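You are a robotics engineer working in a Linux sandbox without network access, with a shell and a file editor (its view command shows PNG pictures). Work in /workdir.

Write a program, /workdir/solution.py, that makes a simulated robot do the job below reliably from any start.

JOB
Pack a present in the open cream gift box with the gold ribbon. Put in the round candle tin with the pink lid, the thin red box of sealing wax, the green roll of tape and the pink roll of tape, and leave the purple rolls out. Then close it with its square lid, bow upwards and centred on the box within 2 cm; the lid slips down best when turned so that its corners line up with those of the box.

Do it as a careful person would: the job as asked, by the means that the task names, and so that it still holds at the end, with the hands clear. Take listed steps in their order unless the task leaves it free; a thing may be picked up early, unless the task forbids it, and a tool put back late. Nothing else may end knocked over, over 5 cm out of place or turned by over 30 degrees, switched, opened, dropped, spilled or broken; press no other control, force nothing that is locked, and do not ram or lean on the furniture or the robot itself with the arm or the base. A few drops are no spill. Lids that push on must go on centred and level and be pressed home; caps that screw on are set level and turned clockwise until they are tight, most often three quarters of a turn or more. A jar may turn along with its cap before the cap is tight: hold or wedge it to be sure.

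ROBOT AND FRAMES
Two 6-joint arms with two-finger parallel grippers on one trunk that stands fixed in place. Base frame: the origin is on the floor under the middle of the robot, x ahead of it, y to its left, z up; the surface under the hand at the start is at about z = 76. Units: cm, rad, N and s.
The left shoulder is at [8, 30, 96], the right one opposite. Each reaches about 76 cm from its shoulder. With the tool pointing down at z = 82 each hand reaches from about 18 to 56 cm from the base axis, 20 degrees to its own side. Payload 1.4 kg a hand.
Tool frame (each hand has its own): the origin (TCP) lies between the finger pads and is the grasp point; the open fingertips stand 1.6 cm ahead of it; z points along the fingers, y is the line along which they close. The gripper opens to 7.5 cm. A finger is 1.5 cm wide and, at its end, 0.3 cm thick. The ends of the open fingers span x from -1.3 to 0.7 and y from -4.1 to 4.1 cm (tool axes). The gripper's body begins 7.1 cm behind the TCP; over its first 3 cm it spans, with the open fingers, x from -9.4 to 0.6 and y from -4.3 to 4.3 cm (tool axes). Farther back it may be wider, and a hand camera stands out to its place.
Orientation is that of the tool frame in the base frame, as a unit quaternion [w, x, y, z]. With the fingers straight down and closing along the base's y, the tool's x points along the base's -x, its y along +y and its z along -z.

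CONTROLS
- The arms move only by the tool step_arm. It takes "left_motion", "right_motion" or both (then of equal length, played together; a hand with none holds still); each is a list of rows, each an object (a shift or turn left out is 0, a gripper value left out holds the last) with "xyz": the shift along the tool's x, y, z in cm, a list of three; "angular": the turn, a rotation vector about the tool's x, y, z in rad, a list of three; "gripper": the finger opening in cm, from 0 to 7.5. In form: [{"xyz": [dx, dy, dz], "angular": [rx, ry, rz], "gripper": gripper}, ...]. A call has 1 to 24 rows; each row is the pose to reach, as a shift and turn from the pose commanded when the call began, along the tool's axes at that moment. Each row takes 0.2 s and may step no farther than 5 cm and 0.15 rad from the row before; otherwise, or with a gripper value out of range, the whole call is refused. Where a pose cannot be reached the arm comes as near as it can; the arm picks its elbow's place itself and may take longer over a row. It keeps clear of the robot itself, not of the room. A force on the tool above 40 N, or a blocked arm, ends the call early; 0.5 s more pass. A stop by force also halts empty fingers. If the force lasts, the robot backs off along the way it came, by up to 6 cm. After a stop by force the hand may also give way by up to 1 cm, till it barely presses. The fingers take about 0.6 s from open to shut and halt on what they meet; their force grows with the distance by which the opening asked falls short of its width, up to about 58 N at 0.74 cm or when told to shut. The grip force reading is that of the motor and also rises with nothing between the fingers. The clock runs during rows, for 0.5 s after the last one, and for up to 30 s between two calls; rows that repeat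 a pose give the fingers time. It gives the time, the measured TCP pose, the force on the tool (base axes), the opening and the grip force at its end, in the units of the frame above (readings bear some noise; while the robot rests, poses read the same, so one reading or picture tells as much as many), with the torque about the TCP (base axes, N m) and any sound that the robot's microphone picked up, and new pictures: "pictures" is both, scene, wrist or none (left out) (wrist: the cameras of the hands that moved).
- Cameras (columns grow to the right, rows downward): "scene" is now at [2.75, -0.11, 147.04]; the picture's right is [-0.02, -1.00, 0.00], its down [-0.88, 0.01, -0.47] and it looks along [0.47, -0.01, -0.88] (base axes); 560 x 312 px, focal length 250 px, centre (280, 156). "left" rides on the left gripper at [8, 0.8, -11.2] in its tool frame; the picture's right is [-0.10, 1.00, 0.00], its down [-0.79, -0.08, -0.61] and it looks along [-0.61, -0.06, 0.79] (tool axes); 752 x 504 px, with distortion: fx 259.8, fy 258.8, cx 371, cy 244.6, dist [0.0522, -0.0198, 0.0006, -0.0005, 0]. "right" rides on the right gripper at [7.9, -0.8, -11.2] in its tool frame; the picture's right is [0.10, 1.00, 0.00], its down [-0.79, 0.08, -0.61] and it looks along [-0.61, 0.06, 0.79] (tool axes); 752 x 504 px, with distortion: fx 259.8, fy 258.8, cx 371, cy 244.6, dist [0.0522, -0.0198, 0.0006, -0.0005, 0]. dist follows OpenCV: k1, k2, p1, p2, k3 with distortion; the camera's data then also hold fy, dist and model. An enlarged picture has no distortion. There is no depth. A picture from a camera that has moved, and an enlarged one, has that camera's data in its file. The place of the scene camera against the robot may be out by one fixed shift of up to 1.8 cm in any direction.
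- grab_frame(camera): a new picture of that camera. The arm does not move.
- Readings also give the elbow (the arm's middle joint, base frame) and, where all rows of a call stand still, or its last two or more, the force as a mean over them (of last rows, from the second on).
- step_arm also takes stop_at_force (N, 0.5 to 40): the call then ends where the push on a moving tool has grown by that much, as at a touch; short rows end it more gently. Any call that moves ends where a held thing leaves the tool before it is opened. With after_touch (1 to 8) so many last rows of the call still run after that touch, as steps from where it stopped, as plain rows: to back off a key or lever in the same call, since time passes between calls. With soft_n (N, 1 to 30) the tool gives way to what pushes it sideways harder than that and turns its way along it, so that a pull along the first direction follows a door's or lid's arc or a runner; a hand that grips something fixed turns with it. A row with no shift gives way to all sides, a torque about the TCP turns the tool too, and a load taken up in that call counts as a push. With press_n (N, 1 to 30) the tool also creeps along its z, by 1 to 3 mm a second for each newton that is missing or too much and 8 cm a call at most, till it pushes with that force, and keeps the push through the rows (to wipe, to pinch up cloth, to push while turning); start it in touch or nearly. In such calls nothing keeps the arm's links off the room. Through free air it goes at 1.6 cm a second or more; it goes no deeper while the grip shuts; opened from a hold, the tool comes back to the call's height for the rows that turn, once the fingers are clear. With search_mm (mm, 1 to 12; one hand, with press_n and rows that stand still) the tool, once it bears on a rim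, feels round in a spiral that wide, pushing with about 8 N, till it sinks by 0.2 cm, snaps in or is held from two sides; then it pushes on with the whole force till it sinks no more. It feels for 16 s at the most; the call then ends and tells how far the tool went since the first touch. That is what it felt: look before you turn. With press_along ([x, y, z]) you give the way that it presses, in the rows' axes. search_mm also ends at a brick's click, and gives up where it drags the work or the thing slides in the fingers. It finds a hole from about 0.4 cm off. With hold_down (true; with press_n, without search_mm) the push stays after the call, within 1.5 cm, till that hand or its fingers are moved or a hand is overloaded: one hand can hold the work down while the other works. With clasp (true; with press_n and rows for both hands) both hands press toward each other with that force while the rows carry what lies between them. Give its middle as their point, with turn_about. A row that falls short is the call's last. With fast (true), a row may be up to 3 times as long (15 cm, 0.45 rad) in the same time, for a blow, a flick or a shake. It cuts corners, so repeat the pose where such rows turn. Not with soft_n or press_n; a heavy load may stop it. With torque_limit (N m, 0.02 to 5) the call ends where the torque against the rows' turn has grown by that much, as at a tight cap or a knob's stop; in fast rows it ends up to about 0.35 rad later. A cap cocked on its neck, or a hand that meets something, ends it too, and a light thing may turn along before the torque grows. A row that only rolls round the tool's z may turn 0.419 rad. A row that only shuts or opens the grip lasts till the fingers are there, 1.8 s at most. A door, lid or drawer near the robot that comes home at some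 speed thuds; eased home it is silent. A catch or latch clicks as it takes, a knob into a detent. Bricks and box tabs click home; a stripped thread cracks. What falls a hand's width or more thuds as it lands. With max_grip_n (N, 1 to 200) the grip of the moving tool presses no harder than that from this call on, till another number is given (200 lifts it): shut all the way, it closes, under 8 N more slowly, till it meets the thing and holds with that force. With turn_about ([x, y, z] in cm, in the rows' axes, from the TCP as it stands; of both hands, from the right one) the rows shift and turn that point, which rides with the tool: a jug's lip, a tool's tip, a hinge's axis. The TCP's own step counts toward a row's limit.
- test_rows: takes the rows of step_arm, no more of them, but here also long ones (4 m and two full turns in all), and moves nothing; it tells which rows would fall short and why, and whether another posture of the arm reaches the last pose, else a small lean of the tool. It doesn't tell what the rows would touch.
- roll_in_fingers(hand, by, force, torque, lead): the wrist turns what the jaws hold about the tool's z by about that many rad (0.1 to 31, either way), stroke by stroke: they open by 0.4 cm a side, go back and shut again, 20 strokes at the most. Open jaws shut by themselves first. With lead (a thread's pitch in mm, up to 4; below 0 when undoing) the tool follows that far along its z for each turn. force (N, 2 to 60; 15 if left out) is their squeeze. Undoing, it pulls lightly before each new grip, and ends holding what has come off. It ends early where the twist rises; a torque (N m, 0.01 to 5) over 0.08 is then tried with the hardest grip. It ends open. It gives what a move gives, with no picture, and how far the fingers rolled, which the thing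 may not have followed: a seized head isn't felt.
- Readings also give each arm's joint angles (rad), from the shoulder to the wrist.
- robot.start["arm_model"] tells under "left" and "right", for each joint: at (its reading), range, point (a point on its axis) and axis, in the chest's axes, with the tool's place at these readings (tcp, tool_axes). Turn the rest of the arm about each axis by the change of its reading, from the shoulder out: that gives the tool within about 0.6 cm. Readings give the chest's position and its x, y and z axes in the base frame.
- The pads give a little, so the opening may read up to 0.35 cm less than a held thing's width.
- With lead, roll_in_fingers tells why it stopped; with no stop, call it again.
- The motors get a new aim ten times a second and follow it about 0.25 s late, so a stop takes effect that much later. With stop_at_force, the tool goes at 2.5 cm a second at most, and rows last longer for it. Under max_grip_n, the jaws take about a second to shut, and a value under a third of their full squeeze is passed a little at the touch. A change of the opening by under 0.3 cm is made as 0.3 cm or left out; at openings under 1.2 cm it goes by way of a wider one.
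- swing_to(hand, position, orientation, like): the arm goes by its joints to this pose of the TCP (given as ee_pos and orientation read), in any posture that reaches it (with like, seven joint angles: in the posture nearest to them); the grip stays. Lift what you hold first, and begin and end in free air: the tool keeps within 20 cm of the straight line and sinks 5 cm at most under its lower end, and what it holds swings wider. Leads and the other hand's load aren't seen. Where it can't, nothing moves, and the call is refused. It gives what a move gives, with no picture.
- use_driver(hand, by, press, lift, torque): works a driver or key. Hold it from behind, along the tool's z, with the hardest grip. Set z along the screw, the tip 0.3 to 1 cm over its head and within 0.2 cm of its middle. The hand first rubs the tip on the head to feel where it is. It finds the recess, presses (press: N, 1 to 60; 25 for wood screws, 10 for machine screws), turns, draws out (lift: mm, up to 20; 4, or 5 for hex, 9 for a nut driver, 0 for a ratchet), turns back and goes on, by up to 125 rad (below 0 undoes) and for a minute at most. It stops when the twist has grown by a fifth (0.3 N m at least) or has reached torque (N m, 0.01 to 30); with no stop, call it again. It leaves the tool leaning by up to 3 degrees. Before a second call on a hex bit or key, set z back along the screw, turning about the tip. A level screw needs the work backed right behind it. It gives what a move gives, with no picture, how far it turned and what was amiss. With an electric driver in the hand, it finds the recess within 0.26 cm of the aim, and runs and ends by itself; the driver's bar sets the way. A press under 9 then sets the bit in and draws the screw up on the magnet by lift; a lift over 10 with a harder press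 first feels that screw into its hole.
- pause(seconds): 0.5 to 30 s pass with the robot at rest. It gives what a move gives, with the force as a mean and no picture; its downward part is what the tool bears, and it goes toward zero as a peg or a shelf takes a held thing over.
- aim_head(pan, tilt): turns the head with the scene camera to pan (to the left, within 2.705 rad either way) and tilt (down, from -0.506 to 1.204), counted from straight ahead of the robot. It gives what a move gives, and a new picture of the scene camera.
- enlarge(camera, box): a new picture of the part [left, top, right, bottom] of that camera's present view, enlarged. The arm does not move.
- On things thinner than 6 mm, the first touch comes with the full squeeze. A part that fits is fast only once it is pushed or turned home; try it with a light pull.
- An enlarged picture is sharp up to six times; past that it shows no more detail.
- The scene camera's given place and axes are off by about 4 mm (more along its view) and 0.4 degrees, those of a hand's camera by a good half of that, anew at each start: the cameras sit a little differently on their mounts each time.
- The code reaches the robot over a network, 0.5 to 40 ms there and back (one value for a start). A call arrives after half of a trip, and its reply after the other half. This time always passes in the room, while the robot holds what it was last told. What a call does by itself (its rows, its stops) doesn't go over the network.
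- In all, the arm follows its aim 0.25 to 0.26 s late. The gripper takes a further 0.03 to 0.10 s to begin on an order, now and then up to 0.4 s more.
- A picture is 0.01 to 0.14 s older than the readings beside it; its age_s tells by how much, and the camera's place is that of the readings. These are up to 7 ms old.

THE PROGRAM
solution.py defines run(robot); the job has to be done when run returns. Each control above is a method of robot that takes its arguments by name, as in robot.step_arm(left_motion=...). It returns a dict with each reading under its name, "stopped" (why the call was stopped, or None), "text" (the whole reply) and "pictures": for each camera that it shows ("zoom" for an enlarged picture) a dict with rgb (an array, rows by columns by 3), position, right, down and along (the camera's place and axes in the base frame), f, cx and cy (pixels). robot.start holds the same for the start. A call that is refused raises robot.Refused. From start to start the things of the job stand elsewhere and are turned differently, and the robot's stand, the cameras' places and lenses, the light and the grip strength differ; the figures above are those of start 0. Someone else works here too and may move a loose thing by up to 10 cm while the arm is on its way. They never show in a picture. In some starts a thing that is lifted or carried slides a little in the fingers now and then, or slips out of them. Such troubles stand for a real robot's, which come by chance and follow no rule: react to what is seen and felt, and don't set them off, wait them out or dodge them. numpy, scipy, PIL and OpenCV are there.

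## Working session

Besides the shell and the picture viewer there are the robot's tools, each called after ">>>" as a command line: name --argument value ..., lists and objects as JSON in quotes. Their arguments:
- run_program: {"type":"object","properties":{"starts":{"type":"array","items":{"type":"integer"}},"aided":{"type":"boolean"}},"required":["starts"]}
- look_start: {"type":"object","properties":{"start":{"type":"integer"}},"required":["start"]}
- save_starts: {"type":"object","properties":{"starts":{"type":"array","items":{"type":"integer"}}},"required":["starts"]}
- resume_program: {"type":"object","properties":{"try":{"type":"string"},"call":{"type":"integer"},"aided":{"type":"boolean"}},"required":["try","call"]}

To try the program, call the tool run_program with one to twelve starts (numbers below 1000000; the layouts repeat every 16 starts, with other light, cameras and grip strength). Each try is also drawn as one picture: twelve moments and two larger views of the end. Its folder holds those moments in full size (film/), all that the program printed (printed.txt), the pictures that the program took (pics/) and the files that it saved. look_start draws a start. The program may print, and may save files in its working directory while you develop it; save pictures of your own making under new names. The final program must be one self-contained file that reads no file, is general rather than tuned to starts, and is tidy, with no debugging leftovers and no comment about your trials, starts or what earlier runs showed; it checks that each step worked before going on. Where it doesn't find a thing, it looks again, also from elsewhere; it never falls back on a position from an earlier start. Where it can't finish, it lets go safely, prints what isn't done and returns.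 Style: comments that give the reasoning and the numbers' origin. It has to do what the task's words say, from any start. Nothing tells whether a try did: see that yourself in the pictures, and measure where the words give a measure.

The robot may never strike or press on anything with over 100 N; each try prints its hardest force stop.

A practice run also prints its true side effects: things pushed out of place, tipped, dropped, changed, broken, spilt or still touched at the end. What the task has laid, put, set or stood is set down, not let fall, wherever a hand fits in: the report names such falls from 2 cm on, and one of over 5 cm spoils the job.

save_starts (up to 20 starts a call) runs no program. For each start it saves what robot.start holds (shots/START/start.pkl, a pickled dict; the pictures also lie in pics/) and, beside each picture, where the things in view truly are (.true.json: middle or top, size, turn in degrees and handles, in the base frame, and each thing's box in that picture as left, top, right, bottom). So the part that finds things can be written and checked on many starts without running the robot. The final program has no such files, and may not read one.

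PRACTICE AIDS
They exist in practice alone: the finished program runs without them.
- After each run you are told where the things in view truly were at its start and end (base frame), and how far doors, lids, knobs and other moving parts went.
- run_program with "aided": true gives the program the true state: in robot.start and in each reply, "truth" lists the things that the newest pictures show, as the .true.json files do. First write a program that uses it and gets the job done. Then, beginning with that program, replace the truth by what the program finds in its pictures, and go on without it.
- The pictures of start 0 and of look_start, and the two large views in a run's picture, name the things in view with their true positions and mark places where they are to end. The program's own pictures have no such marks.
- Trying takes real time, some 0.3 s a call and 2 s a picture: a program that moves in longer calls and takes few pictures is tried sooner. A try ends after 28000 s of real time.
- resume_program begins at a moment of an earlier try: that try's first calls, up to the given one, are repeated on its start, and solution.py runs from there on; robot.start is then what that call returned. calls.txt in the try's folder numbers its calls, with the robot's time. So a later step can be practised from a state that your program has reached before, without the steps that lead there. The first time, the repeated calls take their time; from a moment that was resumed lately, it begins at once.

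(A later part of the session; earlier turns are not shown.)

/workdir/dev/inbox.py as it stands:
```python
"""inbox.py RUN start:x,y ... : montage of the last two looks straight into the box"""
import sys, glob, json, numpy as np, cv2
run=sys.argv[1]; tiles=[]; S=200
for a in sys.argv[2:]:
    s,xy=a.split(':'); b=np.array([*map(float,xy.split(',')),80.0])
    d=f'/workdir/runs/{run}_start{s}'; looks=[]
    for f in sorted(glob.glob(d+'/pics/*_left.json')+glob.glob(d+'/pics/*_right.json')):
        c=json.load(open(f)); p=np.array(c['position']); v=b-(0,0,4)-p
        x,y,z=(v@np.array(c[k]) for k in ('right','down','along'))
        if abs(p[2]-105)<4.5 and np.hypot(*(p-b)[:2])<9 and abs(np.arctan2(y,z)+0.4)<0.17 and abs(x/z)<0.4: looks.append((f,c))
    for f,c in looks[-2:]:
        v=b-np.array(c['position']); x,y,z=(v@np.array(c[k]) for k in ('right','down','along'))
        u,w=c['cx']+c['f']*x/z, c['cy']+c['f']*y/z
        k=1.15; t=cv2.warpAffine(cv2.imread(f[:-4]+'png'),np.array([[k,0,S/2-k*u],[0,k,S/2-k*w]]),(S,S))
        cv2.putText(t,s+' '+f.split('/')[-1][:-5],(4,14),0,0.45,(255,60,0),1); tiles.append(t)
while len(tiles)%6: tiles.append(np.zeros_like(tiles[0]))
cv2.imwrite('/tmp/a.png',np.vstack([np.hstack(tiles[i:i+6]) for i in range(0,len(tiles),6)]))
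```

View /tmp/a.png

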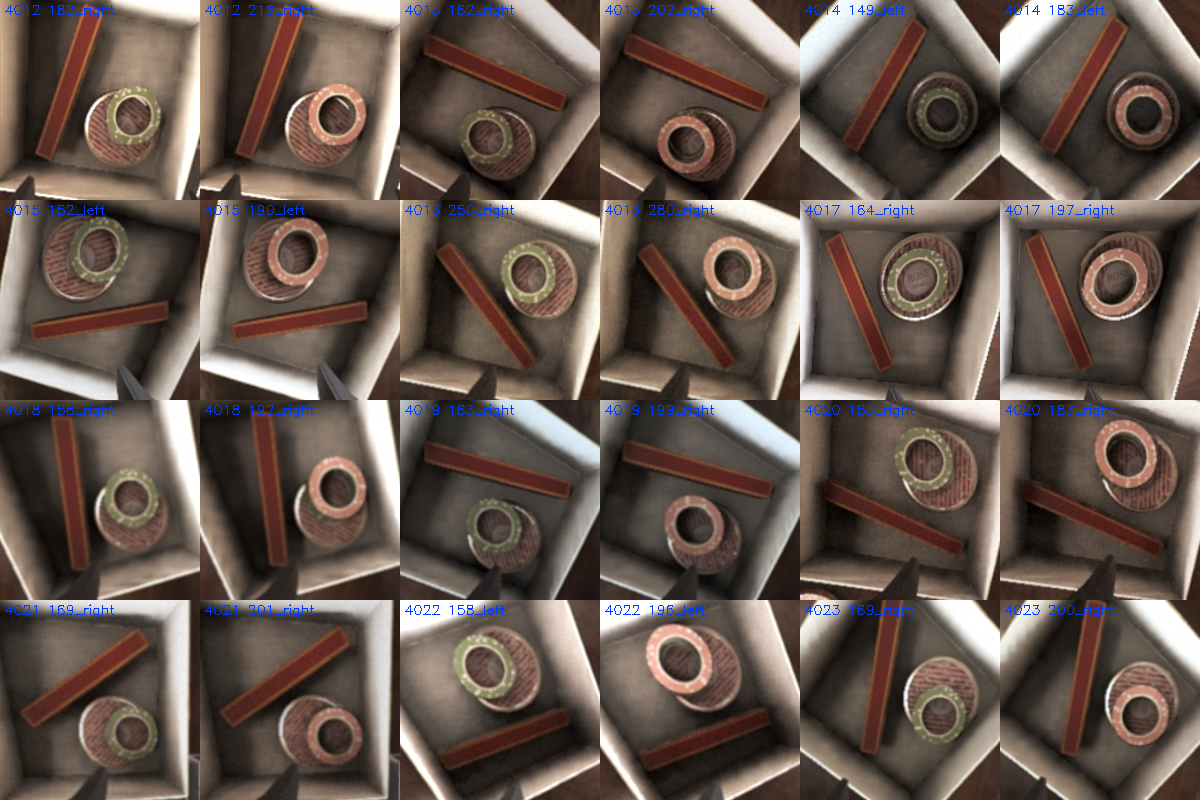

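View /workdir/runs/035_start4016/film.png

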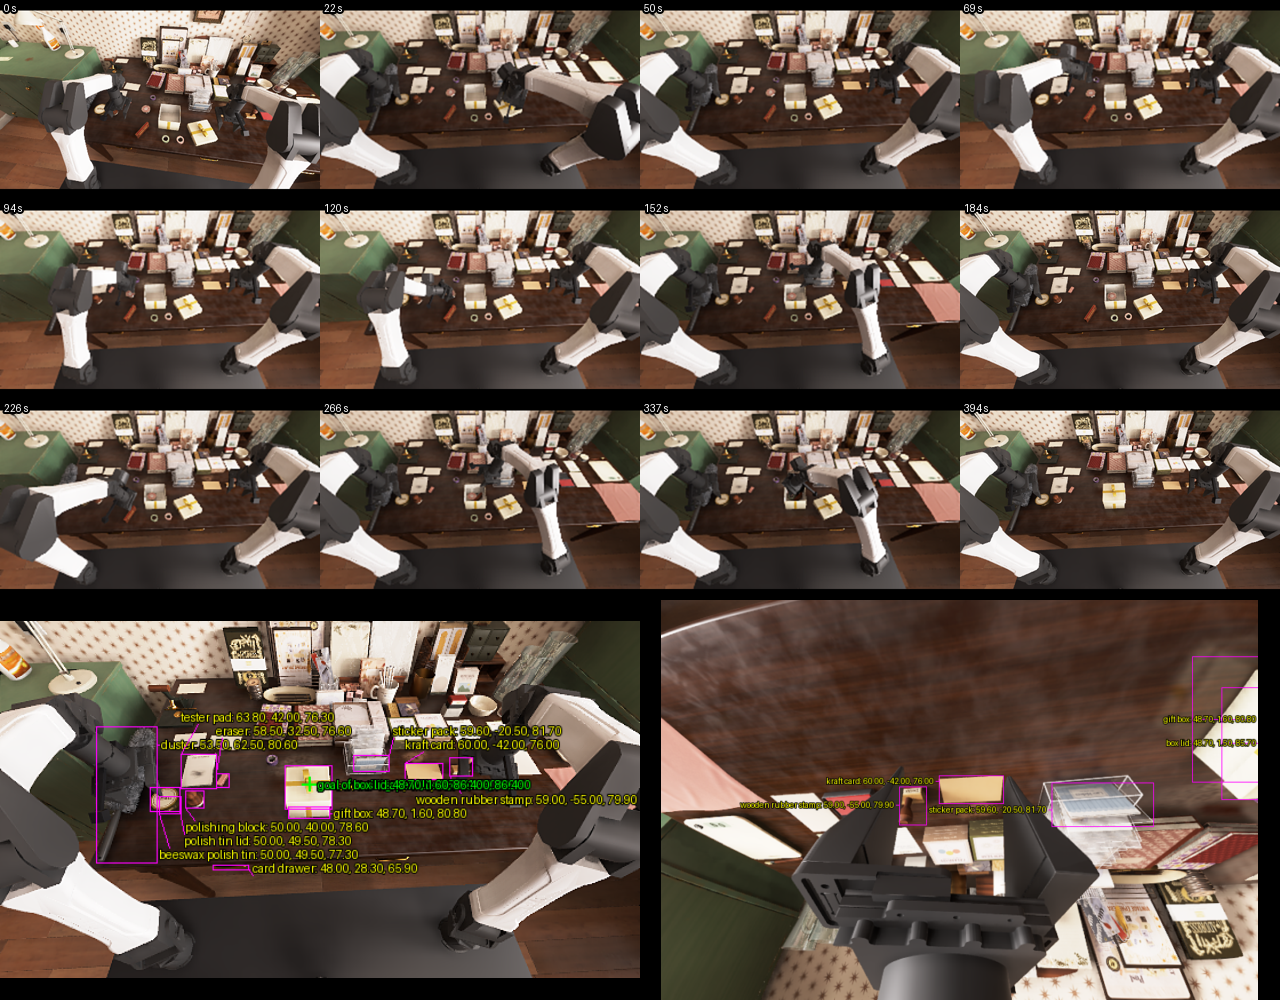

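>>> run_program --starts '[5000,5001,5002,5003,5004,5005,5006,5007,5008,5009,5010,5011]' --aided false

```text
start 5000: the program ran to its end; ended at 297 s after 199 calls; force stops 0; side effects: none; picture: runs/036_start5000/film.png
truly, at the start (base frame, cm): rose candle tin middle [50.0, 13.0, 76.8], turned -90.0 degrees; gift box middle [39.0, -10.4, 80.8], turned 53.0 degrees; sealing wax box middle [42.1, 16.5, 78.3], turned -171.0 degrees; washi tape roll middle [24.6, 13.2, 76.7], turned 91.0 degrees; washi tape roll middle [25.8, -12.7, 76.7], turned -68.0 degrees; box lid middle [34.0, -33.2, 78.6], turned -24.0 degrees; polishing block middle [45.0, 35.0, 78.6], turned -90.0 degrees; sticker pack middle [54.6, -25.5, 81.7], turned -90.0 degrees; polish tin lid middle [45.0, 44.5, 78.3], turned -90.0 degrees; eraser middle [53.5, 27.5, 76.6], turned -20.0 degrees; beeswax polish tin middle [45.0, 44.5, 77.3], turned -90.0 degrees; sticker pack middle [57.4, -25.0, 81.9], turned -90.0 degrees; sticker pack middle [58.8, -24.5, 82.1], turned -90.0 degrees; sticker pack middle [60.2, -23.7, 81.7], turned -90.0 degrees; rose tin lid middle [50.0, 13.0, 77.4], turned -90.0 degrees; tape drawer middle [43.0, -31.0, 65.9], slid to 0.0 (shut 0.0, open 30.0)
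truly, at the end (base frame, cm): rose candle tin middle [37.0, -10.1, 77.2], turned -131.0 degrees; gift box middle [40.1, -10.1, 80.8], turned 53.0 degrees; sealing wax box middle [42.1, -11.4, 78.7], turned 166.0 degrees; washi tape roll middle [38.0, -8.4, 80.5], turned -79.0 degrees; box lid middle [40.0, -10.2, 85.7], turned 53.0 degrees; polish tin lid middle [45.0, 44.5, 78.3], turned -90.0 degrees; polishing block middle [45.0, 35.0, 78.6], turned -90.0 degrees; beeswax polish tin middle [45.0, 44.5, 77.3], turned -90.0 degrees; duster middle [48.5, 57.5, 80.6], turned 0.0 degrees; kraft card middle [55.0, -47.0, 76.0], turned -93.0 degrees; sticker pack middle [54.6, -25.5, 81.7], turned -90.0 degrees; eraser middle [53.5, 27.5, 76.6], turned -20.0 degrees; wooden rubber stamp middle [54.0, -60.0, 79.9], turned -90.0 degrees; tester pad middle [58.8, 37.0, 76.3], turned -86.0 degrees; sticker pack middle [57.4, -25.0, 81.9], turned -90.0 degrees; sticker pack middle [58.8, -24.5, 82.1], turned -90.0 degrees
truly, parts that move: tape drawer slides from 0 (shut) to 300 (open) mm: 0 at the start, 0 to 0 on the way, 0 at the end; card drawer slides from 0 (shut) to 300 (open) mm: 0 at the start, 0 to 0 on the way, 0 at the end; bow notebook cover turns from 0 (shut) to 180 (open) degrees: -0 at the start, -0 to -0 on the way, -0 at the end
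Done: the four presents are in the box and its lid is on.

start 5001: the program ran to its end; ended at 337 s after 235 calls; force stops 0; side effects: none; picture: runs/036_start5001/film.png
truly, at the start (base frame, cm): rose candle tin middle [60.0, 18.0, 76.8], turned -90.0 degrees; gift box middle [57.9, 2.3, 80.8], turned -99.0 degrees; sealing wax box middle [46.9, 23.7, 78.3], turned -85.0 degrees; washi tape roll middle [38.5, 4.9, 76.7], turned -109.0 degrees; washi tape roll middle [38.8, -7.6, 76.7], turned -34.0 degrees; box lid middle [46.1, -33.6, 78.6], turned -166.0 degrees; polishing block middle [55.0, 40.0, 78.6], turned -90.0 degrees; rose tin lid middle [60.0, 18.0, 77.4], turned -90.0 degrees; card drawer middle [53.0, 28.3, 65.9], slid to 0.0 (shut 0.0, open 30.0); tape drawer middle [53.0, -26.0, 65.9], slid to 0.0 (shut 0.0, open 30.0); polish tin lid middle [55.0, 49.5, 78.3], turned -90.0 degrees; eraser middle [63.5, 32.5, 76.6], turned -20.0 degrees; beeswax polish tin middle [55.0, 49.5, 77.3], turned -90.0 degrees; sticker pack middle [64.6, -20.5, 81.7], turned -90.0 degrees; sticker pack middle [67.4, -20.0, 81.9], turned -90.0 degrees; kraft card middle [65.0, -42.0, 76.0], turned -93.0 degrees
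truly, at the end (base frame, cm): gift box middle [58.3, 2.6, 80.8], turned -99.0 degrees; sealing wax box middle [58.8, 5.0, 78.7], turned -88.0 degrees; washi tape roll middle [60.0, -0.2, 79.0], turned -143.0 degrees; washi tape roll middle [59.7, -0.1, 80.5], turned -51.0 degrees; box lid middle [58.3, 2.5, 85.7], turned 170.0 degrees; polishing block middle [55.0, 40.0, 78.6], turned -90.0 degrees; polish tin lid middle [55.0, 49.5, 78.3], turned -90.0 degrees; beeswax polish tin middle [55.0, 49.5, 77.3], turned -90.0 degrees; duster middle [58.5, 62.5, 80.6], turned 0.0 degrees; eraser middle [63.5, 32.5, 76.6], turned -20.0 degrees; kraft card middle [65.0, -42.0, 76.0], turned -93.0 degrees; wooden rubber stamp middle [64.0, -55.0, 79.9], turned -90.0 degrees; card drawer middle [53.0, 28.3, 65.9], slid to 0.0 (shut 0.0, open 30.0); sticker pack middle [64.6, -20.5, 81.7], turned -90.0 degrees; tape drawer middle [53.0, -26.0, 65.9], slid to 0.0 (shut 0.0, open 30.0); tester pad middle [68.8, 42.0, 76.3], turned -86.0 degrees
truly, parts that move: card drawer slides from 0 (shut) to 300 (open) mm: 0 at the start, 0 to 0 on the way, 0 at the end; tape drawer slides from 0 (shut) to 300 (open) mm: 0 at the start, 0 to 0 on the way, 0 at the end; bow notebook cover turns from 0 (shut) to 180 (open) degrees: -0 at the start, -0 to -0 on the way, -0 at the end
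Looking again: the green tape isn't where it was
Looking again: stopped in row 5 (right hand): the held thing left the tool
Done: the four presents are in the box and its lid is on.

start 5002: the program ran to its end; ended at 304 s after 212 calls; force stops 0; side effects: none; picture: runs/036_start5002/film.png
truly, at the start (base frame, cm): gift box middle [52.8, -6.9, 80.8], turned 96.0 degrees; sealing wax box middle [47.8, 10.7, 78.3], turned 128.0 degrees; washi tape roll middle [35.5, 4.3, 76.7], turned 120.0 degrees; washi tape roll middle [40.4, -9.5, 76.7], turned -115.0 degrees; box lid middle [40.5, -28.9, 78.6], turned 54.0 degrees; polishing block middle [55.0, 35.0, 78.6], turned -90.0 degrees; polish tin lid middle [55.0, 44.5, 78.3], turned -90.0 degrees; beeswax polish tin middle [55.0, 44.5, 77.3], turned -90.0 degrees; tape drawer middle [53.0, -31.0, 65.9], slid to 0.0 (shut 0.0, open 30.0); sticker pack middle [64.6, -25.5, 81.7], turned -90.0 degrees; eraser middle [63.5, 27.5, 76.6], turned -20.0 degrees; card drawer middle [53.0, 23.3, 65.9], slid to 0.0 (shut 0.0, open 30.0); sticker pack middle [67.4, -25.0, 81.9], turned -90.0 degrees; rose tin lid middle [60.0, 13.0, 77.4], turned -90.0 degrees; sticker pack middle [68.8, -24.5, 82.1], turned -90.0 degrees; duster middle [58.5, 57.5, 80.6], turned 0.0 degrees
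truly, at the end (base frame, cm): gift box middle [52.9, -6.5, 80.8], turned 97.0 degrees; sealing wax box middle [52.6, -4.6, 78.7], turned 109.0 degrees; washi tape roll middle [54.6, -8.3, 79.0], turned 164.0 degrees; washi tape roll middle [54.8, -8.7, 80.5], turned -173.0 degrees; box lid middle [52.8, -6.6, 85.7], turned 7.0 degrees; polish tin lid middle [55.0, 44.5, 78.3], turned -90.0 degrees; beeswax polish tin middle [55.0, 44.5, 77.3], turned -90.0 degrees; polishing block middle [55.0, 35.0, 78.6], turned -90.0 degrees; duster middle [58.5, 57.5, 80.6], turned 0.0 degrees; kraft card middle [65.0, -47.0, 76.0], turned -93.0 degrees; sticker pack middle [64.6, -25.5, 81.7], turned -90.0 degrees; tape drawer middle [53.0, -31.0, 65.9], slid to 0.0 (shut 0.0, open 30.0); eraser middle [63.5, 27.5, 76.6], turned -20.0 degrees; wooden rubber stamp middle [64.0, -60.0, 79.9], turned -90.0 degrees; tester pad middle [68.8, 37.0, 76.3], turned -86.0 degrees; sticker pack middle [67.4, -25.0, 81.9], turned -90.0 degrees
truly, parts that move: tape drawer slides from 0 (shut) to 300 (open) mm: 0 at the start, 0 to 0 on the way, 0 at the end; card drawer slides from 0 (shut) to 300 (open) mm: 0 at the start, 0 to 0 on the way, 0 at the end; bow notebook cover turns from 0 (shut) to 180 (open) degrees: -0 at the start, -0 to -0 on the way, -0 at the end
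Done: the four presents are in the box and its lid is on.

start 5003: the program ran to its end; ended at 322 s after 222 calls; force stops 0; side effects: none; picture: runs/036_start5003/film.png
truly, at the start (base frame, cm): rose candle tin middle [60.0, 18.0, 76.8], turned -90.0 degrees; gift box middle [54.1, 3.7, 80.8], turned -97.0 degrees; sealing wax box middle [38.1, 16.1, 78.3], turned -74.0 degrees; washi tape roll middle [48.9, 17.0, 76.7], turned -87.0 degrees; washi tape roll middle [36.9, -4.8, 76.7], turned 82.0 degrees; box lid middle [39.3, -20.5, 78.6], turned 92.0 degrees; polishing block middle [55.0, 40.0, 78.6], turned -90.0 degrees; rose tin lid middle [60.0, 18.0, 77.4], turned -90.0 degrees; card drawer middle [53.0, 28.3, 65.9], slid to 0.0 (shut 0.0, open 30.0); polish tin lid middle [55.0, 49.5, 78.3], turned -90.0 degrees; tape drawer middle [53.0, -26.0, 65.9], slid to 0.0 (shut 0.0, open 30.0); eraser middle [63.5, 32.5, 76.6], turned -20.0 degrees; beeswax polish tin middle [55.0, 49.5, 77.3], turned -90.0 degrees; sticker pack middle [64.6, -20.5, 81.7], turned -90.0 degrees; sticker pack middle [67.4, -20.0, 81.9], turned -90.0 degrees; kraft card middle [65.0, -42.0, 76.0], turned -93.0 degrees
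truly, at the end (base frame, cm): gift box middle [54.5, 3.4, 80.8], turned -98.0 degrees; box lid middle [54.3, 3.5, 85.7], turned 172.0 degrees; polishing block middle [55.0, 40.0, 78.6], turned -90.0 degrees; polish tin lid middle [55.0, 49.5, 78.3], turned -90.0 degrees; beeswax polish tin middle [55.0, 49.5, 77.3], turned -90.0 degrees; duster middle [58.5, 62.5, 80.6], turned 0.0 degrees; eraser middle [63.5, 32.5, 76.6], turned -20.0 degrees; wooden rubber stamp middle [64.0, -55.0, 79.9], turned -90.0 degrees; kraft card middle [65.0, -42.0, 76.0], turned -93.0 degrees; card drawer middle [53.0, 28.3, 65.9], slid to 0.0 (shut 0.0, open 30.0); tester pad middle [68.8, 42.0, 76.3], turned -86.0 degrees; sticker pack middle [64.6, -20.5, 81.7], turned -90.0 degrees; tape drawer middle [53.0, -26.0, 65.9], slid to 0.0 (shut 0.0, open 30.0); sticker pack middle [67.4, -20.0, 81.9], turned -90.0 degrees; sticker pack middle [68.8, -19.5, 82.1], turned -90.0 degrees; sticker pack middle [70.2, -18.7, 81.7], turned -90.0 degrees
truly, parts that move: card drawer slides from 0 (shut) to 300 (open) mm: 0 at the start, 0 to 0 on the way, 0 at the end; tape drawer slides from 0 (shut) to 300 (open) mm: 0 at the start, 0 to 0 on the way, 0 at the end; bow notebook cover turns from 0 (shut) to 180 (open) degrees: -0 at the start, -0 to -0 on the way, -0 at the end
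Looking again: stopped in row 4 (left hand): the held thing left the tool
Done: the four presents are in the box and its lid is on.

start 5004: the program ran to its end; ended at 321 s after 205 calls; force stops 0; side effects: none; picture: runs/036_start5004/film.png
truly, at the start (base frame, cm): rose candle tin middle [50.0, 23.0, 76.8], turned -90.0 degrees; gift box middle [43.5, 2.2, 80.8], turned -178.0 degrees; sealing wax box middle [32.8, 28.9, 78.3], turned -132.0 degrees; washi tape roll middle [31.6, 5.6, 76.7], turned -40.0 degrees; washi tape roll middle [32.7, -1.6, 76.7], turned 103.0 degrees; box lid middle [33.6, -28.7, 78.6], turned -110.0 degrees; rose tin lid middle [50.0, 23.0, 77.4], turned -90.0 degrees; polishing block middle [45.0, 45.0, 78.6], turned -90.0 degrees; eraser middle [53.5, 37.5, 76.6], turned -20.0 degrees; kraft card middle [55.0, -37.0, 76.0], turned -93.0 degrees; sticker pack middle [54.6, -15.5, 81.7], turned -90.0 degrees; card drawer middle [43.0, 33.3, 65.9], slid to 0.0 (shut 0.0, open 30.0); sticker pack middle [57.4, -15.0, 81.9], turned -90.0 degrees; tape drawer middle [43.0, -21.0, 65.9], slid to 0.0 (shut 0.0, open 30.0); sticker pack middle [58.8, -14.5, 82.1], turned -90.0 degrees; wooden rubber stamp middle [54.0, -50.0, 79.9], turned -90.0 degrees
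truly, at the end (base frame, cm): gift box middle [44.4, 2.8, 80.8], turned -179.0 degrees; sealing wax box middle [43.9, 5.3, 78.7], turned -76.0 degrees; washi tape roll middle [45.4, -0.2, 79.0], turned -78.0 degrees; washi tape roll middle [45.1, 0.1, 80.5], turned -6.0 degrees; box lid middle [44.3, 2.8, 85.7], turned -179.0 degrees; polishing block middle [45.0, 45.0, 78.6], turned -90.0 degrees; polish tin lid middle [45.0, 54.5, 78.3], turned -90.0 degrees; beeswax polish tin middle [45.0, 54.5, 77.3], turned -90.0 degrees; wooden rubber stamp middle [54.0, -50.0, 79.9], turned -90.0 degrees; eraser middle [53.5, 37.5, 76.6], turned -20.0 degrees; kraft card middle [55.0, -37.0, 76.0], turned -93.0 degrees; tester pad middle [58.8, 47.0, 76.3], turned -86.0 degrees; card drawer middle [43.0, 33.3, 65.9], slid to 0.0 (shut 0.0, open 30.0); duster middle [48.5, 67.5, 80.6], turned 0.0 degrees; ink pad middle [59.0, -63.0, 76.8], turned -90.0 degrees; sticker pack middle [54.6, -15.5, 81.7], turned -90.0 degrees
truly, parts that move: card drawer slides from 0 (shut) to 300 (open) mm: 0 at the start, 0 to 0 on the way, 0 at the end; tape drawer slides from 0 (shut) to 300 (open) mm: 0 at the start, 0 to 0 on the way, 0 at the end; bow notebook cover turns from 0 (shut) to 180 (open) degrees: -0 at the start, -0 to -0 on the way, -0 at the end
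Looking again: the pink tape isn't where it was
Done: the four presents are in the box and its lid is on.

start 5005: the program ran to its end; ended at 328 s after 226 calls; force stops 0; side effects: none; picture: runs/036_start5005/film.png
truly, at the start (base frame, cm): rose candle tin middle [50.0, 13.0, 76.8], turned -90.0 degrees; gift box middle [49.4, -1.6, 80.8], turned 62.0 degrees; sealing wax box middle [41.0, 21.6, 78.3], turned -80.0 degrees; washi tape roll middle [34.9, -2.1, 76.7], turned 44.0 degrees; washi tape roll middle [25.9, -16.7, 76.7], turned 159.0 degrees; box lid middle [36.4, -40.0, 78.6], turned -43.0 degrees; polishing block middle [45.0, 35.0, 78.6], turned -90.0 degrees; sticker pack middle [54.6, -25.5, 81.7], turned -90.0 degrees; polish tin lid middle [45.0, 44.5, 78.3], turned -90.0 degrees; eraser middle [53.5, 27.5, 76.6], turned -20.0 degrees; beeswax polish tin middle [45.0, 44.5, 77.3], turned -90.0 degrees; sticker pack middle [57.4, -25.0, 81.9], turned -90.0 degrees; sticker pack middle [58.8, -24.5, 82.1], turned -90.0 degrees; sticker pack middle [60.2, -23.7, 81.7], turned -90.0 degrees; tape drawer middle [43.0, -31.0, 65.9], slid to 0.0 (shut 0.0, open 30.0); rose tin lid middle [50.0, 13.0, 77.4], turned -90.0 degrees
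truly, at the end (base frame, cm): rose candle tin middle [53.6, -0.5, 77.2], turned -23.0 degrees; gift box middle [49.8, -1.4, 80.8], turned 61.0 degrees; sealing wax box middle [48.6, -3.2, 78.7], turned -132.0 degrees; washi tape roll middle [52.6, 0.5, 80.5], turned 117.0 degrees; box lid middle [49.8, -1.4, 85.7], turned 61.0 degrees; polish tin lid middle [45.0, 44.5, 78.3], turned -90.0 degrees; beeswax polish tin middle [45.0, 44.5, 77.3], turned -90.0 degrees; polishing block middle [45.0, 35.0, 78.6], turned -90.0 degrees; duster middle [48.5, 57.5, 80.6], turned 0.0 degrees; kraft card middle [55.0, -47.0, 76.0], turned -93.0 degrees; sticker pack middle [54.6, -25.5, 81.7], turned -90.0 degrees; sticker pack middle [57.4, -25.0, 81.9], turned -90.0 degrees; eraser middle [53.5, 27.5, 76.6], turned -20.0 degrees; tester pad middle [58.8, 37.0, 76.3], turned -86.0 degrees; wooden rubber stamp middle [54.0, -60.0, 79.9], turned -90.0 degrees; sticker pack middle [58.8, -24.5, 82.1], turned -90.0 degrees
truly, parts that move: tape drawer slides from 0 (shut) to 300 (open) mm: 0 at the start, 0 to 0 on the way, 0 at the end; card drawer slides from 0 (shut) to 300 (open) mm: 0 at the start, 0 to 0 on the way, 0 at the end; bow notebook cover turns from 0 (shut) to 180 (open) degrees: -0 at the start, -0 to -0 on the way, -0 at the end
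Looking again: the sealing wax slid down in the fingers
Done: the four presents are in the box and its lid is on.

start 5006: the program ran to its end; ended at 365 s after 253 calls; force stops 0; side effects: none; picture: runs/036_start5006/film.png
truly, at the start (base frame, cm): rose candle tin middle [60.0, 18.0, 76.8], turned -90.0 degrees; gift box middle [54.5, 1.6, 80.8], turned 157.0 degrees; sealing wax box middle [40.0, 23.2, 78.3], turned -66.0 degrees; washi tape roll middle [51.9, 14.4, 76.7], turned 10.0 degrees; washi tape roll middle [36.8, -5.1, 76.7], turned 71.0 degrees; box lid middle [50.1, -25.6, 78.6], turned -108.0 degrees; rose tin lid middle [60.0, 18.0, 77.4], turned -90.0 degrees; card drawer middle [53.0, 28.3, 65.9], slid to 0.0 (shut 0.0, open 30.0); tape drawer middle [53.0, -26.0, 65.9], slid to 0.0 (shut 0.0, open 30.0); eraser middle [63.5, 32.5, 76.6], turned -20.0 degrees; polish tin lid middle [55.0, 49.5, 78.3], turned -90.0 degrees; beeswax polish tin middle [55.0, 49.5, 77.3], turned -90.0 degrees; sticker pack middle [64.6, -20.5, 81.7], turned -90.0 degrees; sticker pack middle [67.4, -20.0, 81.9], turned -90.0 degrees; kraft card middle [65.0, -42.0, 76.0], turned -93.0 degrees; sticker pack middle [68.8, -19.5, 82.1], turned -90.0 degrees
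truly, at the end (base frame, cm): gift box middle [56.1, -5.9, 80.8], turned 157.0 degrees; sealing wax box middle [57.2, -3.6, 78.7], turned -109.0 degrees; washi tape roll middle [57.2, -9.6, 79.0], turned -16.0 degrees; washi tape roll middle [57.6, -9.8, 80.5], turned 69.0 degrees; box lid middle [56.1, -6.0, 85.7], turned 157.0 degrees; polishing block middle [55.0, 40.0, 78.6], turned -90.0 degrees; polish tin lid middle [55.0, 49.5, 78.3], turned -90.0 degrees; beeswax polish tin middle [55.0, 49.5, 77.3], turned -90.0 degrees; duster middle [58.5, 62.5, 80.6], turned 0.0 degrees; kraft card middle [65.0, -42.0, 76.0], turned -93.0 degrees; eraser middle [63.5, 32.5, 76.6], turned -20.0 degrees; wooden rubber stamp middle [64.0, -55.0, 79.9], turned -90.0 degrees; card drawer middle [53.0, 28.3, 65.9], slid to 0.0 (shut 0.0, open 30.0); tester pad middle [68.8, 42.0, 76.3], turned -86.0 degrees; sticker pack middle [64.6, -20.5, 81.7], turned -90.0 degrees; tape drawer middle [53.0, -26.0, 65.9], slid to 0.0 (shut 0.0, open 30.0)
truly, parts that move: card drawer slides from 0 (shut) to 300 (open) mm: 0 at the start, 0 to 0 on the way, 0 at the end; tape drawer slides from 0 (shut) to 300 (open) mm: 0 at the start, 0 to 0 on the way, 0 at the end; bow notebook cover turns from 0 (shut) to 180 (open) degrees: -0 at the start, -0 to -0 on the way, -0 at the end
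Looking again: the gift box isn't where it was
Looking again: stopped in row 4 (right hand): the held thing left the tool
Done: the four presents are in the box and its lid is on.

start 5007: the program ran to its end; ended at 308 s after 213 calls; force stops 0; side effects: none; picture: runs/036_start5007/film.png
truly, at the start (base frame, cm): rose candle tin middle [55.0, 23.0, 76.8], turned -90.0 degrees; gift box middle [49.2, 6.5, 80.8], turned -114.0 degrees; sealing wax box middle [35.1, 30.6, 78.3], turned 48.0 degrees; washi tape roll middle [32.5, 15.5, 76.7], turned -165.0 degrees; washi tape roll middle [33.4, -10.2, 76.7], turned -15.0 degrees; box lid middle [40.6, -26.0, 78.6], turned 61.0 degrees; rose tin lid middle [55.0, 23.0, 77.4], turned -90.0 degrees; polishing block middle [50.0, 45.0, 78.6], turned -90.0 degrees; eraser middle [58.5, 37.5, 76.6], turned -20.0 degrees; card drawer middle [48.0, 33.3, 65.9], slid to 0.0 (shut 0.0, open 30.0); kraft card middle [60.0, -37.0, 76.0], turned -93.0 degrees; sticker pack middle [59.6, -15.5, 81.7], turned -90.0 degrees; tape drawer middle [48.0, -21.0, 65.9], slid to 0.0 (shut 0.0, open 30.0); sticker pack middle [62.4, -15.0, 81.9], turned -90.0 degrees; polish tin lid middle [50.0, 54.5, 78.3], turned -90.0 degrees; beeswax polish tin middle [50.0, 54.5, 77.3], turned -90.0 degrees
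truly, at the end (base frame, cm): gift box middle [49.7, 6.7, 80.8], turned -114.0 degrees; sealing wax box middle [50.2, 8.2, 78.7], turned 92.0 degrees; washi tape roll middle [49.7, 3.3, 79.0], turned 146.0 degrees; washi tape roll middle [49.4, 3.5, 80.5], turned -57.0 degrees; box lid middle [49.7, 6.7, 85.7], turned 66.0 degrees; polishing block middle [50.0, 45.0, 78.6], turned -90.0 degrees; polish tin lid middle [50.0, 54.5, 78.3], turned -90.0 degrees; beeswax polish tin middle [50.0, 54.5, 77.3], turned -90.0 degrees; wooden rubber stamp middle [59.0, -50.0, 79.9], turned -90.0 degrees; eraser middle [58.5, 37.5, 76.6], turned -20.0 degrees; kraft card middle [60.0, -37.0, 76.0], turned -93.0 degrees; duster middle [53.5, 67.5, 80.6], turned 0.0 degrees; tester pad middle [63.8, 47.0, 76.3], turned -86.0 degrees; card drawer middle [48.0, 33.3, 65.9], slid to 0.0 (shut 0.0, open 30.0); sticker pack middle [59.6, -15.5, 81.7], turned -90.0 degrees; ink pad middle [64.0, -63.0, 76.8], turned -90.0 degrees
truly, parts that move: card drawer slides from 0 (shut) to 300 (open) mm: 0 at the start, 0 to 0 on the way, 0 at the end; tape drawer slides from 0 (shut) to 300 (open) mm: 0 at the start, 0 to 0 on the way, 0 at the end; bow notebook cover turns from 0 (shut) to 180 (open) degrees: -0 at the start, -0 to -0 on the way, -0 at the end
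Looking again: the lid isn't where it was
Done: the four presents are in the box and its lid is on.

start 5008: the program ran to its end; ended at 294 s after 200 calls; force stops 0; side effects: none; picture: runs/036_start5008/film.png
truly, at the start (base frame, cm): gift box middle [48.4, 0.8, 80.8], turned -90.0 degrees; sealing wax box middle [38.1, 16.7, 78.3], turned 61.0 degrees; washi tape roll middle [34.9, 1.8, 76.7], turned 8.0 degrees; washi tape roll middle [35.5, -7.0, 76.7], turned -22.0 degrees; box lid middle [42.1, -20.1, 78.6], turned -159.0 degrees; polishing block middle [50.0, 40.0, 78.6], turned -90.0 degrees; rose tin lid middle [55.0, 18.0, 77.4], turned -90.0 degrees; eraser middle [58.5, 32.5, 76.6], turned -20.0 degrees; sticker pack middle [59.6, -20.5, 81.7], turned -90.0 degrees; card drawer middle [48.0, 28.3, 65.9], slid to 0.0 (shut 0.0, open 30.0); polish tin lid middle [50.0, 49.5, 78.3], turned -90.0 degrees; tape drawer middle [48.0, -26.0, 65.9], slid to 0.0 (shut 0.0, open 30.0); beeswax polish tin middle [50.0, 49.5, 77.3], turned -90.0 degrees; sticker pack middle [62.4, -20.0, 81.9], turned -90.0 degrees; kraft card middle [60.0, -42.0, 76.0], turned -93.0 degrees; sticker pack middle [63.8, -19.5, 82.1], turned -90.0 degrees
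truly, at the end (base frame, cm): gift box middle [48.7, 1.4, 80.8], turned -89.0 degrees; sealing wax box middle [48.8, 3.2, 78.7], turned 103.0 degrees; washi tape roll middle [50.3, -1.4, 79.0], turned -41.0 degrees; washi tape roll middle [50.1, -1.4, 80.5], turned -79.0 degrees; box lid middle [48.7, 1.3, 85.7], turned -179.0 degrees; polishing block middle [50.0, 40.0, 78.6], turned -90.0 degrees; polish tin lid middle [50.0, 49.5, 78.3], turned -90.0 degrees; beeswax polish tin middle [50.0, 49.5, 77.3], turned -90.0 degrees; eraser middle [58.5, 32.5, 76.6], turned -20.0 degrees; duster middle [53.5, 62.5, 80.6], turned 0.0 degrees; wooden rubber stamp middle [59.0, -55.0, 79.9], turned -90.0 degrees; kraft card middle [60.0, -42.0, 76.0], turned -93.0 degrees; tester pad middle [63.8, 42.0, 76.3], turned -86.0 degrees; card drawer middle [48.0, 28.3, 65.9], slid to 0.0 (shut 0.0, open 30.0); sticker pack middle [59.6, -20.5, 81.7], turned -90.0 degrees; tape drawer middle [48.0, -26.0, 65.9], slid to 0.0 (shut 0.0, open 30.0)
truly, parts that move: card drawer slides from 0 (shut) to 300 (open) mm: 0 at the start, 0 to 0 on the way, 0 at the end; tape drawer slides from 0 (shut) to 300 (open) mm: 0 at the start, 0 to 0 on the way, 0 at the end; bow notebook cover turns from 0 (shut) to 180 (open) degrees: -0 at the start, -0 to -0 on the way, -0 at the end
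Done: the four presents are in the box and its lid is on.

start 5009: the program ran to its end; ended at 293 s after 213 calls; force stops 0; side effects: none; picture: runs/036_start5009/film.png
truly, at the start (base frame, cm): rose candle tin middle [60.0, 13.0, 76.8], turned -90.0 degrees; gift box middle [58.4, -4.6, 80.8], turned 59.0 degrees; sealing wax box middle [41.6, 1.6, 78.3], turned 151.0 degrees; washi tape roll middle [35.0, -8.2, 76.7], turned 160.0 degrees; washi tape roll middle [38.4, -18.8, 76.7], turned 74.0 degrees; box lid middle [52.5, -39.3, 78.6], turned -92.0 degrees; polishing block middle [55.0, 35.0, 78.6], turned -90.0 degrees; polish tin lid middle [55.0, 44.5, 78.3], turned -90.0 degrees; beeswax polish tin middle [55.0, 44.5, 77.3], turned -90.0 degrees; tape drawer middle [53.0, -31.0, 65.9], slid to 0.0 (shut 0.0, open 30.0); sticker pack middle [64.6, -25.5, 81.7], turned -90.0 degrees; eraser middle [63.5, 27.5, 76.6], turned -20.0 degrees; card drawer middle [53.0, 23.3, 65.9], slid to 0.0 (shut 0.0, open 30.0); sticker pack middle [67.4, -25.0, 81.9], turned -90.0 degrees; rose tin lid middle [60.0, 13.0, 77.4], turned -90.0 degrees; sticker pack middle [68.8, -24.5, 82.1], turned -90.0 degrees
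truly, at the end (base frame, cm): rose candle tin middle [59.8, -7.7, 77.2], turned -87.0 degrees; gift box middle [59.0, -4.5, 80.8], turned 58.0 degrees; washi tape roll middle [59.1, -6.3, 80.5], turned 103.0 degrees; box lid middle [59.0, -4.6, 85.7], turned 58.0 degrees; polish tin lid middle [55.0, 44.5, 78.3], turned -90.0 degrees; polishing block middle [55.0, 35.0, 78.6], turned -90.0 degrees; beeswax polish tin middle [55.0, 44.5, 77.3], turned -90.0 degrees; duster middle [58.5, 57.5, 80.6], turned 0.0 degrees; kraft card middle [65.0, -47.0, 76.0], turned -93.0 degrees; sticker pack middle [64.6, -25.5, 81.7], turned -90.0 degrees; eraser middle [63.5, 27.5, 76.6], turned -20.0 degrees; wooden rubber stamp middle [64.0, -60.0, 79.9], turned -90.0 degrees; tape drawer middle [53.0, -31.0, 65.9], slid to 0.0 (shut 0.0, open 30.0); tester pad middle [68.8, 37.0, 76.3], turned -86.0 degrees; sticker pack middle [67.4, -25.0, 81.9], turned -90.0 degrees; sticker pack middle [68.8, -24.5, 82.1], turned -90.0 degrees
truly, parts that move: tape drawer slides from 0 (shut) to 300 (open) mm: 0 at the start, 0 to 0 on the way, 0 at the end; card drawer slides from 0 (shut) to 300 (open) mm: 0 at the start, 0 to 0 on the way, 0 at the end; bow notebook cover turns from 0 (shut) to 180 (open) degrees: -0 at the start, -0 to -0 on the way, -0 at the end
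Done: the four presents are in the box and its lid is on.

start 5010: the program ran to its end; ended at 286 s after 187 calls; force stops 0; side effects: none; picture: runs/036_start5010/film.png
truly, at the start (base frame, cm): rose candle tin middle [50.0, 18.0, 76.8], turned -90.0 degrees; gift box middle [49.2, 0.3, 80.8], turned -152.0 degrees; sealing wax box middle [27.0, 26.1, 78.3], turned -154.0 degrees; washi tape roll middle [28.4, 11.6, 76.7], turned 37.0 degrees; washi tape roll middle [27.0, -2.1, 76.7], turned 34.0 degrees; box lid middle [32.8, -21.7, 78.6], turned 82.0 degrees; polishing block middle [45.0, 40.0, 78.6], turned -90.0 degrees; eraser middle [53.5, 32.5, 76.6], turned -20.0 degrees; sticker pack middle [54.6, -20.5, 81.7], turned -90.0 degrees; rose tin lid middle [50.0, 18.0, 77.4], turned -90.0 degrees; sticker pack middle [57.4, -20.0, 81.9], turned -90.0 degrees; polish tin lid middle [45.0, 49.5, 78.3], turned -90.0 degrees; sticker pack middle [58.8, -19.5, 82.1], turned -90.0 degrees; card drawer middle [43.0, 28.3, 65.9], slid to 0.0 (shut 0.0, open 30.0); kraft card middle [55.0, -42.0, 76.0], turned -93.0 degrees; tape drawer middle [43.0, -26.0, 65.9], slid to 0.0 (shut 0.0, open 30.0)
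truly, at the end (base frame, cm): gift box middle [49.5, 0.2, 80.8], turned -151.0 degrees; box lid middle [49.5, 0.2, 85.7], turned 119.0 degrees; polishing block middle [45.0, 40.0, 78.6], turned -90.0 degrees; polish tin lid middle [45.0, 49.5, 78.3], turned -90.0 degrees; beeswax polish tin middle [45.0, 49.5, 77.3], turned -90.0 degrees; kraft card middle [55.0, -42.0, 76.0], turned -93.0 degrees; wooden rubber stamp middle [54.0, -55.0, 79.9], turned -90.0 degrees; eraser middle [53.5, 32.5, 76.6], turned -20.0 degrees; duster middle [48.5, 62.5, 80.6], turned 0.0 degrees; tester pad middle [58.8, 42.0, 76.3], turned -86.0 degrees; sticker pack middle [54.6, -20.5, 81.7], turned -90.0 degrees; sticker pack middle [57.4, -20.0, 81.9], turned -90.0 degrees; sticker pack middle [58.8, -19.5, 82.1], turned -90.0 degrees; card drawer middle [43.0, 28.3, 65.9], slid to 0.0 (shut 0.0, open 30.0); tape drawer middle [43.0, -26.0, 65.9], slid to 0.0 (shut 0.0, open 30.0); sticker pack middle [63.2, -21.8, 82.5], turned -90.0 degrees
truly, parts that move: card drawer slides from 0 (shut) to 300 (open) mm: 0 at the start, 0 to 0 on the way, 0 at the end; tape drawer slides from 0 (shut) to 300 (open) mm: 0 at the start, 0 to 0 on the way, 0 at the end; bow notebook cover turns from 0 (shut) to 180 (open) degrees: -0 at the start, -0 to -0 on the way, -0 at the end
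Done: the four presents are in the box and its lid is on.

start 5011: the program ran to its end; ended at 318 s after 203 calls; force stops 0; side effects: none; picture: runs/036_start5011/film.png
truly, at the start (base frame, cm): rose candle tin middle [55.0, 13.0, 76.8], turned -90.0 degrees; gift box middle [53.2, -6.9, 80.8], turned -114.0 degrees; sealing wax box middle [43.0, 14.5, 78.3], turned 163.0 degrees; washi tape roll middle [31.2, 11.6, 76.7], turned -26.0 degrees; washi tape roll middle [39.9, -5.1, 76.7], turned 112.0 degrees; box lid middle [45.0, -42.1, 78.6], turned 80.0 degrees; polishing block middle [50.0, 35.0, 78.6], turned -90.0 degrees; polish tin lid middle [50.0, 44.5, 78.3], turned -90.0 degrees; beeswax polish tin middle [50.0, 44.5, 77.3], turned -90.0 degrees; sticker pack middle [59.6, -25.5, 81.7], turned -90.0 degrees; eraser middle [58.5, 27.5, 76.6], turned -20.0 degrees; tape drawer middle [48.0, -31.0, 65.9], slid to 0.0 (shut 0.0, open 30.0); sticker pack middle [62.4, -25.0, 81.9], turned -90.0 degrees; card drawer middle [48.0, 23.3, 65.9], slid to 0.0 (shut 0.0, open 30.0); sticker pack middle [63.8, -24.5, 82.1], turned -90.0 degrees; rose tin lid middle [55.0, 13.0, 77.4], turned -90.0 degrees
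truly, at the end (base frame, cm): rose candle tin middle [54.5, -9.8, 77.2], turned -164.0 degrees; gift box middle [53.4, -6.8, 80.8], turned -114.0 degrees; box lid middle [53.4, -6.9, 85.7], turned 156.0 degrees; polish tin lid middle [50.0, 44.5, 78.3], turned -90.0 degrees; beeswax polish tin middle [50.0, 44.5, 77.3], turned -90.0 degrees; polishing block middle [50.0, 35.0, 78.6], turned -90.0 degrees; duster middle [53.5, 57.5, 80.6], turned 0.0 degrees; sticker pack middle [59.6, -25.5, 81.7], turned -90.0 degrees; kraft card middle [60.0, -47.0, 76.0], turned -93.0 degrees; sticker pack middle [62.4, -25.0, 81.9], turned -90.0 degrees; tape drawer middle [48.0, -31.0, 65.9], slid to 0.0 (shut 0.0, open 30.0); eraser middle [58.5, 27.5, 76.6], turned -20.0 degrees; sticker pack middle [63.8, -24.5, 82.1], turned -90.0 degrees; wooden rubber stamp middle [59.0, -60.0, 79.9], turned -90.0 degrees; tester pad middle [63.8, 37.0, 76.3], turned -86.0 degrees; sticker pack middle [65.2, -23.7, 81.7], turned -90.0 degrees
truly, parts that move: tape drawer slides from 0 (shut) to 300 (open) mm: 0 at the start, 0 to 0 on the way, 0 at the end; card drawer slides from 0 (shut) to 300 (open) mm: 0 at the start, 0 to 0 on the way, 0 at the end; bow notebook cover turns from 0 (shut) to 180 (open) degrees: -0 at the start, -0 to -0 on the way, -0 at the end
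Looking again: the lid slipped out of the fingers
Done: the four presents are in the box and its lid is on.
```

```bash
cd /workdir && cmp solution.py keep/solution_035_tidy.py && echo same && python3 dev/inbox.py 036 5000:39.6,-10.2 5001:58,2.5 5002:52.8,-6.7 5003:54.3,3.5 5004:44,2.5 5005:49.6,-1.5 5006:56,-5.9 5007:49.5,6.6 5008:48.6,1.1 5009:58.7,-4.5 5010:49.4,0.2 5011:53.3,-6.8; ls -la /tmp/a.png
```

```text
same
-rw-r--r-- 1 agent agent 1466526 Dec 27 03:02 /tmp/a.png
```

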